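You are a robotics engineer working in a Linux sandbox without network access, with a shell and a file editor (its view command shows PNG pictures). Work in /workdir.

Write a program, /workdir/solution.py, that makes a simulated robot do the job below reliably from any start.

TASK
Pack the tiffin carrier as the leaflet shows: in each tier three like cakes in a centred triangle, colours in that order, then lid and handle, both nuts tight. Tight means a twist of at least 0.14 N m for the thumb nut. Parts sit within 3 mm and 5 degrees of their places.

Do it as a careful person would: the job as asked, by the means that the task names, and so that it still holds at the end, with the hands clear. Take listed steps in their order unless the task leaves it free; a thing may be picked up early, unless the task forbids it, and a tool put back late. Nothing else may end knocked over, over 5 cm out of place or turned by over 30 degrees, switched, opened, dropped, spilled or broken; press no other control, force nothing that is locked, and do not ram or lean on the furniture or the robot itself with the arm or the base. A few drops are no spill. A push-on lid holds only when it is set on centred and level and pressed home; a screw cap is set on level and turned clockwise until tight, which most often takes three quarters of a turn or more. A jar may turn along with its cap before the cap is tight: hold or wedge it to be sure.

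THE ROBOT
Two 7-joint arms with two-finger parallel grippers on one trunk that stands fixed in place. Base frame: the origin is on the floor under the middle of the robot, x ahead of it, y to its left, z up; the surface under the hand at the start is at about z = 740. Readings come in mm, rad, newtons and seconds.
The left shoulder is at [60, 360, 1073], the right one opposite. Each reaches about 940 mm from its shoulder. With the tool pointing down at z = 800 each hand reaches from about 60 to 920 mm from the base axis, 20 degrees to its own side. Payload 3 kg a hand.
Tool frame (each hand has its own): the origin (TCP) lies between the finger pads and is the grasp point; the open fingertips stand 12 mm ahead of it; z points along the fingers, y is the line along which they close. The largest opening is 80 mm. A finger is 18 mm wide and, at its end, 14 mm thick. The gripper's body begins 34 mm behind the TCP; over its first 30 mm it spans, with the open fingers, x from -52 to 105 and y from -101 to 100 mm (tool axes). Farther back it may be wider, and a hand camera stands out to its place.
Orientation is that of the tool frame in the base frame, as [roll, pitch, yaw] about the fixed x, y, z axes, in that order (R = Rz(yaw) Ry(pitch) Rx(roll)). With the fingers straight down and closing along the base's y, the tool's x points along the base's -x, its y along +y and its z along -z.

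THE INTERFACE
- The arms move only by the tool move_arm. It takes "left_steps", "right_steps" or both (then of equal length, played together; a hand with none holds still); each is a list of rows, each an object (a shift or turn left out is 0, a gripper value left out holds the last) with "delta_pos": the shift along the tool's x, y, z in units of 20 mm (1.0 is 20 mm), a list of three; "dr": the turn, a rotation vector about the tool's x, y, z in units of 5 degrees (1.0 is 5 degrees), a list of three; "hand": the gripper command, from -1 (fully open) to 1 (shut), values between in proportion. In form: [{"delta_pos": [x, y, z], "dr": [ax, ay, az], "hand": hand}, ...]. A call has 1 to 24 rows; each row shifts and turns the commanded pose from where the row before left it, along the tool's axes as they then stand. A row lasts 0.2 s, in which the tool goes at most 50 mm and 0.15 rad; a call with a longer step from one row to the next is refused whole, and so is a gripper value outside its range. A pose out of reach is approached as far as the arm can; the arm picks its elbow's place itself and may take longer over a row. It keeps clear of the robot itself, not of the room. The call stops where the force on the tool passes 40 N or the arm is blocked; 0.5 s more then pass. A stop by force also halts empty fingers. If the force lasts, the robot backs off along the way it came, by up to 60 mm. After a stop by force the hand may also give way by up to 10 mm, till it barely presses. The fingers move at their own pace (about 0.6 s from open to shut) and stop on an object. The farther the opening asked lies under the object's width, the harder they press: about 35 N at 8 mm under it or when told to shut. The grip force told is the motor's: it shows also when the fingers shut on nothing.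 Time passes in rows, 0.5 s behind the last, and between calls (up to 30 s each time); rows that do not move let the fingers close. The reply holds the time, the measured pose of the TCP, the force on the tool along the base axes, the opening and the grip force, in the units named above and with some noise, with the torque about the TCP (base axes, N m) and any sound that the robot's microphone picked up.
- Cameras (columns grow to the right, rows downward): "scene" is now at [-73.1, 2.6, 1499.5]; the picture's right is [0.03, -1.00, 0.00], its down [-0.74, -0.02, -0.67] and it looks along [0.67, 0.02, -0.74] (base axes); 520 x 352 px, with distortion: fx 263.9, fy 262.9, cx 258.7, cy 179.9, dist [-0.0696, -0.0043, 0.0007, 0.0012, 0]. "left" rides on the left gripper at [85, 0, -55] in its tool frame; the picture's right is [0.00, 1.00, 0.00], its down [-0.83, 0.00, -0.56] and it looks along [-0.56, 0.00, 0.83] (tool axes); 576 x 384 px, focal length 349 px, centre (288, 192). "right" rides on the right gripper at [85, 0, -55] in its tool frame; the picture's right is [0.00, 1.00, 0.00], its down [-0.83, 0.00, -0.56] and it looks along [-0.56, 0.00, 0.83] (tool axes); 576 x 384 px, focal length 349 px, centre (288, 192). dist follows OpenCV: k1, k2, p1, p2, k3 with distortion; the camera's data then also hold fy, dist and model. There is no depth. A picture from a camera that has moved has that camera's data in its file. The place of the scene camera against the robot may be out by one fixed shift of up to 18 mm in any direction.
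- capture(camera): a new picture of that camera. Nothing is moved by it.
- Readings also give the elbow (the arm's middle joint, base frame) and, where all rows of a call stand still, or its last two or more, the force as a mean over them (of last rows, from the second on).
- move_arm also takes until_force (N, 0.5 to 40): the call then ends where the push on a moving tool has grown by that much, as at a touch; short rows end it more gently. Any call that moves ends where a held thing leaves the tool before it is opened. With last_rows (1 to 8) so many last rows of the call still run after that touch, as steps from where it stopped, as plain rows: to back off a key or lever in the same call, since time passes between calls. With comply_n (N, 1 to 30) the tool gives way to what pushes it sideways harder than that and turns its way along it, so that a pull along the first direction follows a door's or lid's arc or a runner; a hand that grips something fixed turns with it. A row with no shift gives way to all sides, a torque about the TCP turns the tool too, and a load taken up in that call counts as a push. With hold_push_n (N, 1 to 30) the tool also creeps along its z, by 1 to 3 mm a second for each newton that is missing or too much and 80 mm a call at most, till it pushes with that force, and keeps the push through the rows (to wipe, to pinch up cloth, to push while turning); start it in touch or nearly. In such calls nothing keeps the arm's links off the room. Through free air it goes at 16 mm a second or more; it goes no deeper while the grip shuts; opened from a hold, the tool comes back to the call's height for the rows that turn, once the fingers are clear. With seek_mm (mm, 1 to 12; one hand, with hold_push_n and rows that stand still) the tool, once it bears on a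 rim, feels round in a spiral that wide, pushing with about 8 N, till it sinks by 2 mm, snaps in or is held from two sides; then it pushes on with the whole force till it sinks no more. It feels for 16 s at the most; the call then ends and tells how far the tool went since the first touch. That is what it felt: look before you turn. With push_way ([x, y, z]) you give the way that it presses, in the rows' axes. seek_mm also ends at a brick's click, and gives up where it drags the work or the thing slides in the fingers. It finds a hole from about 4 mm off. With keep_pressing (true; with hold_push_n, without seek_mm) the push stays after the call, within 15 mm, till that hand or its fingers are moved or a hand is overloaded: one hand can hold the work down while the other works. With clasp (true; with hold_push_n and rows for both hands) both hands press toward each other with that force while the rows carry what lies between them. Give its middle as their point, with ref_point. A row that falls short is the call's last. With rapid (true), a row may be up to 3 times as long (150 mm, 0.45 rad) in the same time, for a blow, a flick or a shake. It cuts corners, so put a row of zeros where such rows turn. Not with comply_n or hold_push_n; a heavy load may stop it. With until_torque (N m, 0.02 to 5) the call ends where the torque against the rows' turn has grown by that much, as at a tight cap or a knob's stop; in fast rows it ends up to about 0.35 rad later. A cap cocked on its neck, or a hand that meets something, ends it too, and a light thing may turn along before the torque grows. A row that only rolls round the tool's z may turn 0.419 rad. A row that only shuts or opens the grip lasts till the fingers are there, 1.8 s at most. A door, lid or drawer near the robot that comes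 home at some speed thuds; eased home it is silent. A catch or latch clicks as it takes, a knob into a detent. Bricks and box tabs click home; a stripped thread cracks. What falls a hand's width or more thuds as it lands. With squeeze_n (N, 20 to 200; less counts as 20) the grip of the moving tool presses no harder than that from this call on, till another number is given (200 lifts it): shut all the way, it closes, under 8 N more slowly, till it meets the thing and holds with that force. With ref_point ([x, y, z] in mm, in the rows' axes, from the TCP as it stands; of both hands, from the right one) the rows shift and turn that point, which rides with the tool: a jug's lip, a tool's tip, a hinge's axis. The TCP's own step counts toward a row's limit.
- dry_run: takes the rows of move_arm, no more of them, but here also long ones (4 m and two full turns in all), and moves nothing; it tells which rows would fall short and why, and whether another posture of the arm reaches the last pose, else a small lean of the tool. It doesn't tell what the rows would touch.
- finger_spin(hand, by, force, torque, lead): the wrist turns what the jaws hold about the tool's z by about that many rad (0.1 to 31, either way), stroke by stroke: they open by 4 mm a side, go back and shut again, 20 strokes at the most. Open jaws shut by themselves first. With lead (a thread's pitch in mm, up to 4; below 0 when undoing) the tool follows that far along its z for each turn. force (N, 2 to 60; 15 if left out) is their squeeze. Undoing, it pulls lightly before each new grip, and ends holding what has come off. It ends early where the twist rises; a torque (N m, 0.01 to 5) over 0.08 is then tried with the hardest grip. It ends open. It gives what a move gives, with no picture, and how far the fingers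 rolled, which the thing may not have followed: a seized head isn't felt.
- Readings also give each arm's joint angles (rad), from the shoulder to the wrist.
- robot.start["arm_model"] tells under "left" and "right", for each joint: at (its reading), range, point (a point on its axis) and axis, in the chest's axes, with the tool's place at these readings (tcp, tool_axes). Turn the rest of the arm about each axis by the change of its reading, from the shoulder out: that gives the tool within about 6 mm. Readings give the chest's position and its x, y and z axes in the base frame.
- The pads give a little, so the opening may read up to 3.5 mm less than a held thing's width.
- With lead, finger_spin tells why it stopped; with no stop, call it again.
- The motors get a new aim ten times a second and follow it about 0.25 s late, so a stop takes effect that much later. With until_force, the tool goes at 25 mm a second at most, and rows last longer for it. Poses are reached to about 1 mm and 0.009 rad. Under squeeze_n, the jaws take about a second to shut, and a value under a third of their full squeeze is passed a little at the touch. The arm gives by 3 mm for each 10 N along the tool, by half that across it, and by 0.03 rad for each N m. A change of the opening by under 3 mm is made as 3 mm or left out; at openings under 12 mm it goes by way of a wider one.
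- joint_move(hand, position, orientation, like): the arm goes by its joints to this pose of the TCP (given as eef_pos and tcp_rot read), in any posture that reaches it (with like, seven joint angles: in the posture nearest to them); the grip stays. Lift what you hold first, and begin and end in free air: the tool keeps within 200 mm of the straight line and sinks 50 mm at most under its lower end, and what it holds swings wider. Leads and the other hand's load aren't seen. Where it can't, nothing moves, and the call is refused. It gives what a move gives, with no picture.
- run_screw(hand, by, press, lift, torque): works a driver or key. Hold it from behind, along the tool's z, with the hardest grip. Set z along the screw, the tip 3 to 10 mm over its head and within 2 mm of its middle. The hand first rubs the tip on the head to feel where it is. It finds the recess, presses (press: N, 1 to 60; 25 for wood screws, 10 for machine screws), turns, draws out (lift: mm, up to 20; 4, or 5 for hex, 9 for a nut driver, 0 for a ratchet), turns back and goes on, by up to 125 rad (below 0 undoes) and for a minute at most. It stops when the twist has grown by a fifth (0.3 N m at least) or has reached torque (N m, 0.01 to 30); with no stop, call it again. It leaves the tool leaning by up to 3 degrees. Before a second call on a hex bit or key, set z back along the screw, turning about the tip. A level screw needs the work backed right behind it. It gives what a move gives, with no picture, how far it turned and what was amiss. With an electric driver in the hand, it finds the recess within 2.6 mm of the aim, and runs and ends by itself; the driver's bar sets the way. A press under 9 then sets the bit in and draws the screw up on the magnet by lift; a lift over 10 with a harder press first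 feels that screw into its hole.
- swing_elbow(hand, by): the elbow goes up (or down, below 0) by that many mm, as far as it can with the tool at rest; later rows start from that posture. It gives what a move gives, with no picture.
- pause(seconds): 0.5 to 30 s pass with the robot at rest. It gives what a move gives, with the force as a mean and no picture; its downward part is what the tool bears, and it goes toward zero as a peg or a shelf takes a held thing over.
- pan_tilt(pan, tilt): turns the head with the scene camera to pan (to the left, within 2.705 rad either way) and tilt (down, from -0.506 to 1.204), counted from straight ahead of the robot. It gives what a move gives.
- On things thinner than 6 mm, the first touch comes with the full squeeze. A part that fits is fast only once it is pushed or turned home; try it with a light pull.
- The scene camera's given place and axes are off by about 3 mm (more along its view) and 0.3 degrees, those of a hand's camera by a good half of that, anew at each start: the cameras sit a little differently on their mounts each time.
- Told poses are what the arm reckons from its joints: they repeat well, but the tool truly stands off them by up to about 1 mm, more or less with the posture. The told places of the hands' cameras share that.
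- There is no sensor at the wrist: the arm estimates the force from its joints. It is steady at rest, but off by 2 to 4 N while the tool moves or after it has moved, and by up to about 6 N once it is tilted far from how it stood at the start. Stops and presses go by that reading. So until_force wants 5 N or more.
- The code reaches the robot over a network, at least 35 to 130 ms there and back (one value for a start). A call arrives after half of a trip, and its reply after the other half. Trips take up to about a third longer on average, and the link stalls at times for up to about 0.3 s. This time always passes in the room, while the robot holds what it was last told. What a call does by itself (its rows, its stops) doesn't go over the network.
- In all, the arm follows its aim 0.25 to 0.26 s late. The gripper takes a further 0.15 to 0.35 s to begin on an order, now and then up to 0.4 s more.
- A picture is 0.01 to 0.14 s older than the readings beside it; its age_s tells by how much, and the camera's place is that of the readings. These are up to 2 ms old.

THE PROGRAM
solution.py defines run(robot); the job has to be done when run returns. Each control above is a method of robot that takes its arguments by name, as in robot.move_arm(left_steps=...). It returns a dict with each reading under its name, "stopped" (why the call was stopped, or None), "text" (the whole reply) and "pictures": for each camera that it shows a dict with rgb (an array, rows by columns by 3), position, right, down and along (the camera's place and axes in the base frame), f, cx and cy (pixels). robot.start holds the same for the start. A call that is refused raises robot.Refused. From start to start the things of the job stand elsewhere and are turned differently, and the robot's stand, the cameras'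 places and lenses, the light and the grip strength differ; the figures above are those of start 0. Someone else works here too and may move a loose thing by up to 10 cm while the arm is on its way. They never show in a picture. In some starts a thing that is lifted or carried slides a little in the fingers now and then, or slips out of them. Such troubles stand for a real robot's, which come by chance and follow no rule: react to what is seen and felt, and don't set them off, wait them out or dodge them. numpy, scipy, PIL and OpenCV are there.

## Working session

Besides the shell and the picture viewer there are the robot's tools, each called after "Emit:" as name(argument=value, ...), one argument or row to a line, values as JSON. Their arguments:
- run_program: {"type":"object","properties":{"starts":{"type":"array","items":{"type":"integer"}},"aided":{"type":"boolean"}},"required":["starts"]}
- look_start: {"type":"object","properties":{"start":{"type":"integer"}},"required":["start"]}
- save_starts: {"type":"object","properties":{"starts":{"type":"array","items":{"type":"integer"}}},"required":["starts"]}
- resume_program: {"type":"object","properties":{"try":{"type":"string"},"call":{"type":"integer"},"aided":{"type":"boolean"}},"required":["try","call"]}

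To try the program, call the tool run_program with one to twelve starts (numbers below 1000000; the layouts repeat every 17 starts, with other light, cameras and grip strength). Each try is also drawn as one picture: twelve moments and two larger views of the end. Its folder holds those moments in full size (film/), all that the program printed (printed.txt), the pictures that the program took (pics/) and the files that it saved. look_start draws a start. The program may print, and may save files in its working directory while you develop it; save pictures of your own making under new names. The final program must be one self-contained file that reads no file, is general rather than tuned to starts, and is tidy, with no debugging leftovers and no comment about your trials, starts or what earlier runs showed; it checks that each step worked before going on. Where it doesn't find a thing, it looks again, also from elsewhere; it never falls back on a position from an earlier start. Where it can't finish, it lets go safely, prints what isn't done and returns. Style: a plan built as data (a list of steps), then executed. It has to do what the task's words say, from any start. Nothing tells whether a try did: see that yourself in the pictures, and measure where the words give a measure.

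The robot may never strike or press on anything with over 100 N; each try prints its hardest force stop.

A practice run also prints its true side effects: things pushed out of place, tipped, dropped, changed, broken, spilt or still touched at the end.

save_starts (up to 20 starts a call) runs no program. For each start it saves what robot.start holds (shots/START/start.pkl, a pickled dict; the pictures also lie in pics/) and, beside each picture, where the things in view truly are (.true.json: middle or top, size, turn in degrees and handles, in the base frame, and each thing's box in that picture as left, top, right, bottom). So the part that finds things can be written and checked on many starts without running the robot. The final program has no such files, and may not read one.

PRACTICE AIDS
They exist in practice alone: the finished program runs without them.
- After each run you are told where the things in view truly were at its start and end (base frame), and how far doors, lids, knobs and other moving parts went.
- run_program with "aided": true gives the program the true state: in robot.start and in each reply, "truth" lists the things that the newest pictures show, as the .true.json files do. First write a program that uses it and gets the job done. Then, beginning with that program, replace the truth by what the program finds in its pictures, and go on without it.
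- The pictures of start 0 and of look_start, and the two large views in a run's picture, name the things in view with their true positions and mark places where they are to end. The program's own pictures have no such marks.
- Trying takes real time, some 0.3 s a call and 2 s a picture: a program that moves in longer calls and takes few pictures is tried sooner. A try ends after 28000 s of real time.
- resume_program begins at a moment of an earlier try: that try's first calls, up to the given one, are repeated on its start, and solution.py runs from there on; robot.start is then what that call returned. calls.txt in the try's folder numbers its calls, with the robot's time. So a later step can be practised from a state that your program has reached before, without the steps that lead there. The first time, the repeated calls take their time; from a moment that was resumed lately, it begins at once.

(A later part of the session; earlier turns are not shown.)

Emit:
resume_program(
  try="064_start111",
  call=292,
  aided=true,
)

```text
start 111: the program ran to its end; ended at 637 s after 35 calls; force stops 0; side effects: none; picture: runs/066_start111/film.png
truly, at the start (base frame, mm): tiffin frame middle [673.0, 144.0, 830.0], turned -88.0 degrees; tiffin tier middle [769.0, 387.0, 763.0], turned -73.0 degrees; ang ku cake middle [817.0, 166.0, 751.0], turned 42.0 degrees; ang ku cake middle [472.0, -8.0, 751.0], turned 99.0 degrees; ang ku cake middle [669.0, -240.0, 751.0], turned -160.0 degrees; tiffin tier middle [790.0, -78.0, 763.0], turned -169.0 degrees; pandan cup cake middle [482.0, 216.0, 751.0], turned -25.0 degrees; pandan cup cake middle [495.0, 80.0, 751.0], turned -129.0 degrees; pandan cup cake middle [483.0, -231.0, 751.0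], turned 157.0 degrees; tiffin tier middle [661.0, 607.0, 763.0], turned 99.0 degrees; apam cake middle [590.0, -289.0, 759.0], turned -54.0 degrees; apam cake middle [518.0, -292.0, 759.0], turned -109.0 degrees; apam cake middle [730.0, -220.0, 753.0], turned -81.0 degrees; tiffin lid middle [573.0, 365.0, 755.0], turned -86.0 degrees; tiffin handle middle [559.0, 165.0, 762.0], turned -96.0 degrees; thumb nut middle [876.0, 101.0, 747.0], turned 21.0 degrees
truly, at the end (base frame, mm): tiffin frame middle [612.0, 123.0, 830.0], turned -44.0 degrees; tiffin tier middle [613.0, 125.0, 774.0], turned -44.0 degrees; ang ku cake middle [817.0, 166.0, 751.0], turned 42.0 degrees; ang ku cake middle [472.0, -8.0, 751.0], turned 99.0 degrees; ang ku cake middle [617.0, 97.0, 768.0], turned -57.0 degrees; tiffin tier middle [540.0, 700.0, 763.0], turned -124.0 degrees; pandan cup cake middle [482.0, 216.0, 751.0], turned -25.0 degrees; pandan cup cake middle [495.0, 80.0, 751.0], turned -129.0 degrees; pandan cup cake middle [483.0, -231.0, 751.0], turned 157.0 degrees; tiffin tier middle [661.0, 607.0, 763.0], turned 99.0 degrees; apam cake middle [590.0, -289.0, 759.0], turned -54.0 degrees; apam cake middle [518.0, -292.0, 759.0], turned -109.0 degrees; apam cake middle [730.0, -220.0, 753.0], turned -81.0 degrees; tiffin lid middle [581.0, 419.0, 755.0], turned -86.0 degrees; tiffin handle middle [541.0, 519.0, 762.0], turned 174.0 degrees; thumb nut middle [740.0, -20.0, 747.0], turned 31.0 degrees
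begin [617.1  98.  824.4] F [ 2.3  1.2 -0.3] M [0.17 0.26 0.05] [ 356.  -271.2 1179. ] [('frame', [611.0, 123.0, 830.0], -43.0), ('tier', [610.0, 123.0, 771.0], -44.0)]
down 800 [616.9  98.2 799.4] F [ 0.1 -0.3 -1. ] M [ 0.14  0.09 -0.01] [ 358.  -265.  1165.9] [('frame', [611.0, 123.0, 830.0], -43.0), ('tier', [610.0, 123.0, 771.0], -44.0)]
down 790 [616.6  98.  790.9] F [1.4 1.4 0.1] M [-0.11  0.38 -0.03] [ 358.9 -263.  1160.9] [('frame', [611.0, 123.0, 830.0], -43.0), ('tier', [610.0, 123.0, 771.0], -44.0)]
down 780 [616.7  97.8 779.9] F [1.8 0.3 0.2] M [ 0.02  0.28 -0.02] [ 360.  -261.9 1156. ] [('frame', [611.0, 123.0, 830.0], -43.0), ('tier', [610.0, 123.0, 771.0], -44.0)]
down 773 [616.8  97.7 774.2] F [0.7 0.  0.5] M [ 0.07  0.14 -0.02] [ 360.9 -260.  1151.9] [('frame', [611.0, 123.0, 830.0], -43.0), ('tier', [610.0, 123.0, 771.0], -44.0)]
down 773 [616.7  98.  772.2] F [ 0.9 -0.7  0.1] M [0.15 0.09 0.06] [ 360.9 -260.  1151.9] [('frame', [612.0, 123.0, 830.0], -44.0), ('tier', [613.0, 125.0, 774.0], -44.0)]
open [616.7  97.9 772.2] F [ 1.  -0.9  0.1] M [0.19 0.1  0.06] [ 360.9 -260.  1151.9] [('frame', [612.0, 123.0, 830.0], -44.0), ('tier', [613.0, 125.0, 774.0], -44.0)]
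up [617.1  97.6 817.5] F [ 1.1 -0.1 -0.7] M [-0.04  0.09 -0.11] [ 355.  -267.1 1177.9] [('frame', [612.0, 123.0, 830.0], -44.0), ('tier', [613.0, 125.0, 774.0], -44.0)]
up2 [616.6  97.7 922.6] F [ 1.9  1.4 -0.6] M [-0.01  0.35 -0.04] [ 337.  -278.  1225.9] [('frame', [612.0, 123.0, 830.0], -44.0), ('tier', [613.0, 125.0, 774.0], -44.0)]
park [ 450.6 -520.7 1108.6] F [ 0.9  1.9 -1.7] M [-0.02  0.06 -0.2 ] [  62.  -248.9 1379.9] [('frame', [612.0, 123.0, 830.0], -44.0), ('tier', [613.0, 125.0, 774.0], -44.0)]
look [599.8 119.7 973.4] F [ 0.5  0.9 -0.4] M [-0.2   0.22  0.08] [ 244.  -118.2 1192.9] [('frame', [612.0, 123.0, 830.0], -44.0), ('tier', [613.0, 125.0, 774.0], -44.0)]
```

```bash
cd /workdir && ls dev tmp | head -150 && wc -l dev/p*.py
```

```text
dev:
base0.py
base1.py
build.sh
e1.py
e10.py
e11.py
e12.py
e2.py
e3.py
e4.py
e5.py
e5_body.py
e6.py
e6_body.py
e7.py
e8.py
e9.py
full.py
lab.py
mkresume.py
p0_head.py
p1_geom.py
p2_parts.py
p3_fit.py
p4_arm.py
p5_room.py
p6_hands.py
p7_pack.py
p8_plan.py
rec.py
resume.py
short.py
show.py
sim.py
state3.py

tmp:
a.png
a.txt
a0.png
a1.png
a10.png
a11.png
a12.png
a13.png
a2.png
a3.png
a4.png
a5.png
a6.png
a7.png
a8.png
a9.png
aa.txt
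ab.txt
b.txt
ba.txt
basea.txt
baseb.txt
bb.txt
e.py
e1.py
e2.py
e3.py
e4.py
e5.py
ed.py
fail0.pkl
fail1.pkl
fail10.pkl
fail11.pkl
fail12.pkl
fail13.pkl
fail14.pkl
fail15.pkl
fail2.pkl
fail3.pkl
fail4.pkl
fail5.pkl
fail6.pkl
fail8.pkl
fail9.pkl
imsa.pkl
imsb.pkl
joints.pkl
l.txt
l2.txt
layout0.pkl
layout1.pkl
layout10.pkl
layout11.pkl
layout12.pkl
layout13.pkl
layout14.pkl
layout15.pkl
layout16.pkl
layout2.pkl
layout3.pkl
layout4.pkl
layout5.pkl
layout6.pkl
layout7.pkl
layout8.pkl
layout9.pkl
leaf.png
leaf2.png
p1.png
p1.py
p2.png
picks.pkl
prof
r5.png
r7.png
restore.py
s.png
s1.png
s2.png
sc0.png
sc1.png
sc2.png
show3.sh
sim2.sh
sim3.sh
sim_all.txt
simall.out
simall.sh
strips.py
t1.py
t10.py
t11.py
t12.py
t13.py
t2.py
t20.py
t21.py
t22.py
t23.py
t24.py
t25.py
t26.py
t27.py
t28.py
t29.py
t3.py
t30.py
t31.py
t32.py
t33.py
t34.py
   15 dev/p0_head.py
  158 dev/p1_geom.py
  250 dev/p2_parts.py
  269 dev/p3_fit.py
  205 dev/p4_arm.py
  226 dev/p5_room.py
  477 dev/p6_hands.py
  309 dev/p7_pack.py
   48 dev/p8_plan.py
 1957 total
```

```bash
cd /workdir && cat dev/p0_head.py dev/p1_geom.py dev/p2_parts.py
```

```text
"""Packs the tiffin carrier in the order of its leaflet.

Lengths are in mm and angles in degrees. A pose is a 4 x 4 matrix in the base frame. A part's own
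origin is the middle of its underside, with x along the line through its two holes or rods.
"""
import functools
import itertools
import math
from collections import Counter, namedtuple

import cv2
import numpy as np
from scipy.spatial import ConvexHull, cKDTree
from scipy.spatial.transform import Rotation


# ---------------------------------------------------------------- geometry

UP = np.array([0.0, 0.0, 1.0])


def vec(*values):
    return np.array(values, float)


def norm(v):
    return np.sqrt(np.einsum('...i,...i', v, v))


def level_distance(a, b):
    return norm((a - b)[..., :2])


def unit(v):
    return v / np.maximum(norm(v), 1e-9)[..., None]


def wrap(angle, period=360.0):
    return (angle + period / 2) % period - period / 2


def bearing(v):
    return math.degrees(math.atan2(v[1], v[0]))


def toward(angle):
    return vec(math.cos(math.radians(angle)), math.sin(math.radians(angle)), 0)


def pose(place=(0, 0, 0), yaw=0.0, pitch=0.0, roll=0.0):
    matrix = np.eye(4)
    matrix[:3, :3] = Rotation.from_euler('xyz', [roll, pitch, yaw], degrees=True).as_matrix()
    matrix[:3, 3] = place
    return matrix


def tool_pose(place, heading=0.0, lean=0.0):
    """Fingers down, the hand's camera facing `heading`, the fingertips leant that way by `lean`."""
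    return pose(place, heading, -lean) @ np.diag([-1.0, 1.0, -1.0, 1.0])


def heading_of(tool):
    return bearing(tool[:3, 1]) - 90


def place_of(matrix):
    return matrix[:3, 3].copy()


def yaw_of(matrix):
    return bearing(matrix[:3, 0])


def tilt_of(matrix):
    return math.degrees(math.acos(min(1.0, abs(matrix[2, 2]))))


def levelled(matrix):
    return pose(place_of(matrix), yaw_of(matrix))


def shifted(matrix, by):
    return pose(by) @ matrix


def raised(matrix, by):
    return shifted(matrix, by * UP)


def nudged(matrix, twist):
    """The pose shifted by twist[:3] and turned about its own origin by twist[3:] (rad, base axes)."""
    result = matrix.copy()
    result[:3, :3] = Rotation.from_rotvec(twist[3:]).as_matrix() @ matrix[:3, :3]
    result[:3, 3] += twist[:3]
    return result


def twist_between(start, end):
    turn = Rotation.from_matrix(end[:3, :3] @ start[:3, :3].T).as_rotvec()
    return np.r_[end[:3, 3] - start[:3, 3], turn]


def inverse(matrix):
    return np.linalg.inv(matrix)


def carried(matrix, points):
    return np.asarray(points, float) @ matrix[:3, :3].T + matrix[:3, 3]


def circle(radius, height, count, centre=(0, 0)):
    angle = (np.arange(count) + 0.5) * 2 * np.pi / count
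    return np.c_[centre[0] + radius * np.cos(angle), centre[1] + radius * np.sin(angle), np.full(count, height)]


# A solid is a box, or an upright cylinder with an optional bore; a shape is a list of solids.
Solid = namedtuple('Solid', 'centre half bore')


def box(x, y, z):
    spans = np.sort(np.array([x, y, z], float))
    return Solid(spans.mean(1), (spans[:, 1] - spans[:, 0]) / 2, None)


def drum(radius, z, centre=(0, 0), bore=0.0):
    return Solid(vec(*centre, (z[0] + z[1]) / 2), vec(radius, radius, abs(z[1] - z[0]) / 2), bore)


def distance_to(shape, points):
    """Signed distance from points to a shape."""
    least, (x, y, z) = np.full(points.shape[:-1], np.inf), np.moveaxis(points, -1, 0)
    for centre, half, bore in shape:
        if bore is None:
            over = [np.abs(x - centre[0]) - half[0], np.abs(y - centre[1]) - half[1]]
        else:
            radial = np.hypot(x - centre[0], y - centre[1])
            over = [np.maximum(radial - half[0], bore - radial) if bore else radial - half[0]]
        over = np.array([*over, np.abs(z - centre[2]) - half[2]])
        least = np.minimum(least, np.sqrt((np.maximum(over, 0) ** 2).sum(0)) + np.minimum(over.max(0), 0))
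    return least


def hidden_by(shape, points, eye, shrink):
    """Which points' lines of sight pass through the shape, taken `shrink` smaller all round."""
    ways, hidden = eye - points + 1e-9, np.zeros(len(points), bool)
    for centre, half, bore in shape:
        start, half = points - centre, np.maximum(half - shrink, 0)
        crossings = (np.array([-half, half])[:, None] - start) / ways
        enter = np.maximum(crossings.min(0).max(1), 2 / norm(ways))
        leave = np.minimum(crossings.max(0).min(1), 1)
        through = enter < leave
        if bore is not None:
            nearest = np.clip(-(start * ways)[:, :2].sum(1) / norm(ways[:, :2]) ** 2, enter, leave)
            radial = norm(start[:, :2] + np.array([nearest, enter, leave])[..., None] * ways[:, :2])
            through &= (radial[0] < half[0]) & (radial.max(0) > bore + shrink)
        hidden |= through
    return hidden


def skin_of(shape, spacing=4.0):
    """Points spread over a shape's surface."""
    clouds = []
    for centre, half, bore in shape:
        axes = [np.linspace(-h, h, int(2 * h / spacing) + 2) for h in half]
        grid = np.stack(np.meshgrid(*axes), -1).reshape(-1, 3)
        if bore is None:
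            clouds.append(centre + grid[np.isclose(np.abs(grid), half).any(1)])
            continue
        radial = np.hypot(grid[:, 0], grid[:, 1])
        clouds.append(centre + grid[np.isclose(grid[:, 2], half[2]) & (radial < half[0]) & (radial > bore)])
        clouds += [centre + circle(r, z, int(6.3 * r / spacing) + 4) for r in (half[0], bore) if r for z in axes[2]]
    return np.vstack(clouds)



# ---------------------------------------------------------------- the parts

TABLE = 740.0
HOLES = (-79.0, 79.0)
ROD_TOP, DISH_FLOOR, DISH_RIM = 180.0, 8.0, 12.0
TIER_RIM, TIER_FLOOR, EAR_UNDER, EAR_TOP = 47.0, 8.0, 34.0, 39.0
TIER_PITCH, HANDLE_SEAT, NUT_START, THREAD_PITCH = 42.0, 164.0, 176.0, 1.0
KNOB_TOP, BAR_TOP, NUT_TOP, TRAY_TOP = 30.0, 5.0, 14.0, 6.0
ON_ITS_SIDE = pose(11.3 * UP, roll=-94)

# An edge is a run of points with tangents, the part lying to the left as the camera sees it. Its
# tint weighs red, green and blue so that the left side is the higher; ANY takes every contrast.
Edge = namedtuple('Edge', 'points tangents tint')
ANY, LIGHT = vec(0, 0, 0), vec(0.58, 0.58, 0.58)


def ring(radius, height, eye, centre=(0, 0), tint=ANY, hole=False, side=0, spacing=3.0):
    """A level circle; side 1 keeps the arc that faces the eye, side -1 the far arc."""
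    points = circle(radius, height, max(20, int(6.3 * radius / spacing)), centre)
    outward = unit((points - vec(*centre, height)))
    keep = side * (unit(eye - points) * outward).sum(1) >= 0.05 * abs(side)
    return Edge(points[keep], np.cross(UP, outward[keep]) * (-1 if hole else 1), tint)


def line(start, end, tint=ANY, spacing=2.0):
    start, end = vec(*start), vec(*end)
    count = max(2, int(norm(end - start) / spacing))
    share = (np.arange(count)[:, None] + 0.5) / count
    return Edge(start + share * (end - start), np.tile(unit(end - start), (count, 1)), tint)


def flanks(radius, z, eye, centre=(0, 0), tint=ANY, spacing=2.0):
    """The two outlines of an upright cylinder."""
    middle = vec(*centre, 0)
    away = (eye - middle)[:2]
    spread = math.degrees(math.acos(min(1.0, radius / norm(away))))
    right, left = (middle + radius * toward(bearing(away) + sign * spread) for sign in (1, -1))
    return [line(right + z[0] * UP, right + z[1] * UP, tint, spacing),
            line(left + z[1] * UP, left + z[0] * UP, tint, spacing)]


def outline(profile, eye, tint):
    """The silhouette of a convex turned shape, given as (radius, height) pairs."""
    points = np.vstack([circle(radius, height, 60) for radius, height in profile])
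    ahead = unit(points.mean(0) - eye)
    right = unit(np.cross(ahead, UP + vec(1e-3, 0, 0)))
    rays = points - eye
    flat = np.c_[rays @ right, rays @ np.cross(right, ahead)] / (rays @ ahead)[:, None]
    corners = points[ConvexHull(flat).vertices]
    steps = np.roll(corners, -1, 0) - corners
    counts = np.ceil(norm(steps) / 2.5).astype(int)
    share = np.concatenate([(np.arange(n) + 0.5) / n for n in counts])[:, None]
    return Edge(np.repeat(corners, counts, 0) + share * np.repeat(steps, counts, 0),
                np.repeat(unit(steps), counts, 0), tint)


def frame_edges(eye):
    edges = [ring(64.9, DISH_RIM, eye), ring(61.4, DISH_RIM - 0.4, eye, hole=True, side=-1)]
    for x in HOLES:
        corners = [np.sign(x) * vec(along, across, 0) + 4.5 * UP
                   for along, across in ((67, -11), (90, -11), (90, 11), (67, 11))]
        edges += [line(a, b) for a, b in zip(corners, corners[1:])]
        edges += flanks(3.1, (8, ROD_TOP - 24), eye, (x, 0), spacing=4)
        edges += flanks(3.0, (ROD_TOP - 22, ROD_TOP - 2), eye, (x, 0), spacing=0.8)
        edges.append(ring(2.0, ROD_TOP, eye, (x, 0), side=-1))
    return edges


def tier_edges(eye):
    close = norm(eye - TIER_RIM * UP) < 130
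    step = 1.2 if close else 3.0
    edges = [ring(64.0, TIER_RIM, eye, side=-1), ring(64.0, TIER_RIM - 0.3, eye, tint=LIGHT, side=1, spacing=step),
             ring(61.0, TIER_RIM, eye, tint=LIGHT, hole=True), *flanks(64.0, (6, TIER_RIM - 4), eye, spacing=step)]
    if close:
        edges.append(ring(64.4, TIER_RIM - 2, eye, tint=-LIGHT, side=1, spacing=step))
    for x in HOLES:
        ear = ring(9.5, EAR_TOP, eye, (x, 0), spacing=1.2)
        free = np.abs(ear.points[:, 0]) > abs(x) - 6
        edges += [Edge(ear.points[free], ear.tangents[free], ANY),
                  ring(4.45, EAR_TOP, eye, (x, 0), hole=True, spacing=0.9)]
    return edges


def lid_edges(eye):
    return [ring(65.3, 7.2, eye, tint=vec(-0.3, 0.9, 0.3)), ring(17.9, 28.5, eye, tint=-LIGHT, side=-1, spacing=2),
            ring(16.7, 15.0, eye, tint=-LIGHT, side=1, spacing=2), *flanks(17.6, (18, 27), eye, tint=-LIGHT)]


def handle_edges(eye):
    corners = [(x, y, BAR_TOP) for x, y in ((-91, -11), (91, -11), (91, 11), (-91, 11), (-91, -11))]
    edges = [line(a, b) for a, b in zip(corners, corners[1:])]
    for s in (-1, 1):
        edges += [line((36.8 * s, -8 * s, 41.5), (36.8 * s, 8 * s, 41.5), LIGHT, spacing=1),
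                  line((34.3 * s, 8 * s, 41.5), (34.3 * s, -8 * s, 41.5), LIGHT, spacing=1)]
    return edges + [ring(4.5, BAR_TOP, eye, (x, 0), hole=True, spacing=0.8) for x in HOLES]


def fallen_handle_edges(eye):
    edges = []
    for x, y, z in (((-91, 91), -11, (0, BAR_TOP)), ((-37, -34), -8, (8, 41.7)), ((34, 37), -8, (8, 41.7))):
        corners = carried(ON_ITS_SIDE, [(x[i], y, z[k]) for i, k in ((0, 0), (1, 0), (1, 1), (0, 1), (0, 0))])
        edges += [line(a, b, LIGHT) for a, b in zip(corners, corners[1:])]
    return edges


def nut_edges(eye):
    return [ring(12.8, NUT_TOP, eye, tint=ANY if norm(eye) < 130 else vec(0.4, 0.8, -0.45), spacing=1.5),
            ring(3.0, NUT_TOP, eye, tint=vec(0.7, 0.7, 0), hole=True, spacing=0.8)]


def ang_ku_edges(eye):
    return [outline([(17.7, 0.6), (18.4, 7.4), (17.1, 14.2), (9.6, 20.5)], eye, vec(0.7, -0.7, -0.1))]


def pandan_edges(eye):
    return [outline([(15.5, 0.1), (18.6, 16.9), (16.4, 20.0)], eye, vec(-0.55, 0.8, -0.25)),
            outline([(9.6, 17.9), (8.3, 21.5)], eye, vec(0.6, 0.3, 0.75))]


def apam_edges(eye):
    return [outline([(17.8, 14.5), (18.8, 17.3), (15.0, 23.8)], eye, vec(0.4, 0.4, -0.8))]


# Bounds on log(red / green), log(blue / green) and green in a balanced picture.
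COLOURS = {
    'table': ((0.22, -0.42, 30), (0.42, -0.16, 160)),
    'steel': ((-0.03, -0.21, 95), (0.14, 0.08, 999)),
    'slate': ((-0.22, -0.06, 20), (0.04, 0.25, 125)),
    'mint': ((-0.50, -0.45, 45), (-0.07, -0.06, 999)),
    'pink': ((0.22, -0.10, 40), (0.70, 0.18, 999)),
    'cream': ((0.02, -0.56, 70), (0.20, -0.21, 999)),
    'brass': ((0.22, -3.00, 55), (0.48, -0.68, 150)),
    'red': ((0.70, -1.00, 5), (3.00, 0.35, 999)),
    'leaf': ((-1.20, -2.00, 20), (-0.18, -0.45, 999)),
    'yellow': ((-0.02, -3.00, 105), (0.28, -0.70, 999)),
}

# A patch is a level solid of which some share, all or none, shows a colour from above.
Patch = namedtuple('Patch', 'colour solid share')


def disc(colour, height, radius, bore=0.0, share=1.0):
    return Patch(colour, drum(radius, (height - 1, height + 1), bore=bore), share)


def strip(colour, height, x, y, share=1.0):
    return Patch(colour, box(x, y, (height - 1, height + 1)), share)


class Kind:
    """What a sort of thing looks like. Turned by `period` it looks the same; 0 stands for round."""

    def __init__(self, name, shape, patches, edges=None, period=0, yaws=(0,), roughness=0.0):
        self.name, self.shape, self.patches, self.edges = name, shape, patches, edges
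        self.period, self.yaws, self.roughness = period, yaws, roughness
        self.skin = skin_of(shape, 4.0 if edges else 8.0)
        self.radius, self.height = norm(self.skin[:, :2]).max(), self.skin[:, 2].max()


def tier_kind(name, colour):
    shape = [drum(64, (0, TIER_FLOOR)), drum(64, (0, TIER_RIM), bore=61),
             *(drum(9.5, (EAR_UNDER, EAR_TOP), (x, 0), bore=4.45) for x in HOLES)]
    patches = [disc(colour, TIER_RIM, 61, 45), disc(colour, TIER_RIM, 78, 68, share=0), disc('slate', 28, 14, share=0)]
    return Kind(name, shape, patches, tier_edges, period=180)


def cake_kind(name, height, edges, patches, roughness):
    return Kind(name, [drum(18.5, (0, height - 5)), drum(9, (0, height))], patches, edges, roughness=roughness)


FRAME = Kind('frame', [drum(65, (0, DISH_FLOOR)), drum(65, (0, DISH_RIM), bore=61), box((-90, 90), (-11, 11), (0, 4.5)),
                       *(drum(3, (0, ROD_TOP), (x, 0)) for x in HOLES)],
             [disc('steel', 10, 58), disc('table', 10, 82, 70)], frame_edges, period=180)
GREEN_TIER, PINK_TIER = tier_kind('green tier', 'mint'), tier_kind('pink tier', 'pink')
CREAM_TIER = tier_kind('cream tier', 'cream')
LID = Kind('lid', [drum(65, (0, 7)), drum(48, (0, 11)), drum(28, (0, 14)), drum(17, (0, KNOB_TOP))],
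           [disc('mint', 10, 60, 36), disc('slate', 28, 14)], lid_edges)
HANDLE = Kind('handle', [box((-91, 91), (-11, 11), (0, BAR_TOP)), box((-37, 37), (-8, 8), (28, 43.5)),
                         *(box((s * 34, s * 37), (-8, 8), (0, 41.7)) for s in (-1, 1))],
              [strip('steel', 5, (55, 89), (-9, 9)), strip('steel', 5, (-89, -55), (-9, 9)),
               strip('steel', 5, (-89, 89), (15, 23), share=0), strip('steel', 5, (-89, 89), (-23, -15), share=0),
               strip('steel', 36, (-28, 28), (-4, 4), share=0)], handle_edges, period=180, yaws=range(0, 180, 5))
FALLEN_HANDLE = Kind('handle', [box((-91, 91), (0, 6), (0, 22)), box((-37, 37), (6, 44), (0, 17))],
                     [strip('steel', 22, (-89, 89), (-3, 9), 0.4), strip('steel', 22, (-89, 89), (-19, -11), 0),
                      *(strip('steel', 18, (s * 31, s * 40), (12, 41), 0.25) for s in (-1, 1)),
                      strip('table', 18, (-89, 89), (14, 60), 0.6), strip('table', 22, (-89, 89), (-30, -11), 0.6)],
                     fallen_handle_edges, period=360, yaws=range(0, 360, 5))
NUT = Kind('thumb nut', [drum(13, (0, NUT_TOP))], [disc('brass', 13, 10.5, 5), disc('brass', 13, 22, 16, share=0)],
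           nut_edges, roughness=0.15)
ANG_KU = cake_kind('red cake', 22, ang_ku_edges, [disc('red', 16, 14), disc('red', 16, 27, 22, share=0)], 0.4)
PANDAN = cake_kind('green cake', 23, pandan_edges, [disc('steel', 25, 5), disc('leaf', 23, 17, 12.5)], 0.4)
APAM = cake_kind('yellow cake', 26, apam_edges, [disc('yellow', 24, 15), disc('yellow', 24, 27, 22, share=0)], 0.7)
TRAY = Kind('tray', [box((-66, 66), (-166, 166), (0, TRAY_TOP))],
            [strip('leaf', 6, (-58, 58), (-158, 158)), strip('table', 6, (-66, 66), (-166, 166), share=0)],
            yaws=range(-20, 21, 2))
LEAFLET = Kind('leaflet', [box((0.577 * z - 4, 0.577 * z + 16), (-215, 215), (z, z + 18)) for z in range(0, 270, 18)],
               [strip('steel', 14, (2, 14), (-205, 205)), strip('steel', 90, (40, 64), (-205, 205)),
                strip('table', 0, (-24, -6), (-205, 205))], yaws=range(-20, 21, 2))
CARRIER = Kind('carrier', [drum(65, (0, 145)), box((-91, 91), (-11, 11), (0, 4.5)), box((-37, 37), (-8, 8), (145, 208)),
                           *(drum(11, (0, ROD_TOP), (x, 0)) for x in HOLES)], [])
CAKES, TIERS = (ANG_KU, PANDAN, APAM), (GREEN_TIER, PINK_TIER, CREAM_TIER)
FALLEN = {HANDLE: FALLEN_HANDLE}
STOCK = {TRAY: 1, LEAFLET: 1, FRAME: 1, LID: 1, HANDLE: 1, **dict.fromkeys(TIERS, 1), NUT: 2, **dict.fromkeys(CAKES, 3)}


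class Thing:
    """One thing in the room; `support` is the share of its edges that the last fit found."""

    def __init__(self, kind, where):
        self.kind, self.pose = kind, where.copy()
        self.support, self.seen = 0.0, 0

    @property
    def place(self):
        return place_of(self.pose)

    @property
    def skin(self):
        return carried(self.pose, self.kind.skin)

    @property
    def confirmed(self):
        return self.seen >= 20 and self.support > (0.3 if self.kind in CAKES else 0.6)

    def distance(self, points):
        return distance_to(self.kind.shape, carried(inverse(self.pose), points))


HAND_CORNERS = [(x, side * y, z) for x, y, z in ((109, 14, -45), (-52, 18, -41), (19, 101, -34), (-19, 101, -34))
                for side in (-1, 1)]


@functools.cache
def hand_shape(gap):
    """The gripper and wrist in the tool frame, with the fingers `gap` apart."""
    shape = [box((-18.5, 18.5), (-101, 101), (-100, -34)), box((-22, 22), (0, 101), (-100, -55)),
             box((-26, 26), (-55, 55), (-100, -34)), drum(34, (-110, -65)), drum(45, (-260, -100)),
             box((-32, 32), (0, 92), (-160, -88)), box((-39, 39), (0, 55), (-160, -95)), drum(26, (-145, -103), (-45, 45)),
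             box((-8, 8), (-108, -40), (-122, -80)), box((-52, -25), (-18, 18), (-82, -41)),
             box((71, 109), (-14, 14), (-83, -45)), box((25, 80), (-6, 6), (-96, -66))]
    return shape + finger_shape(gap)


def finger_shape(gap):
    sections = ((9, 0, 15, (-7, 12)), (9.5, 6, 19, (-14, -7)), (10, 10, 22.2, (-19, -14)),
                (10, 11, 24.2, (-24, -19)), (10.5, 12, 26, (-34, -24)))
    return [box((-half, half), (s * (gap / 2 + inner), s * (gap / 2 + outer)), z)
            for half, inner, outer, z in sections for s in (-1, 1)]
```

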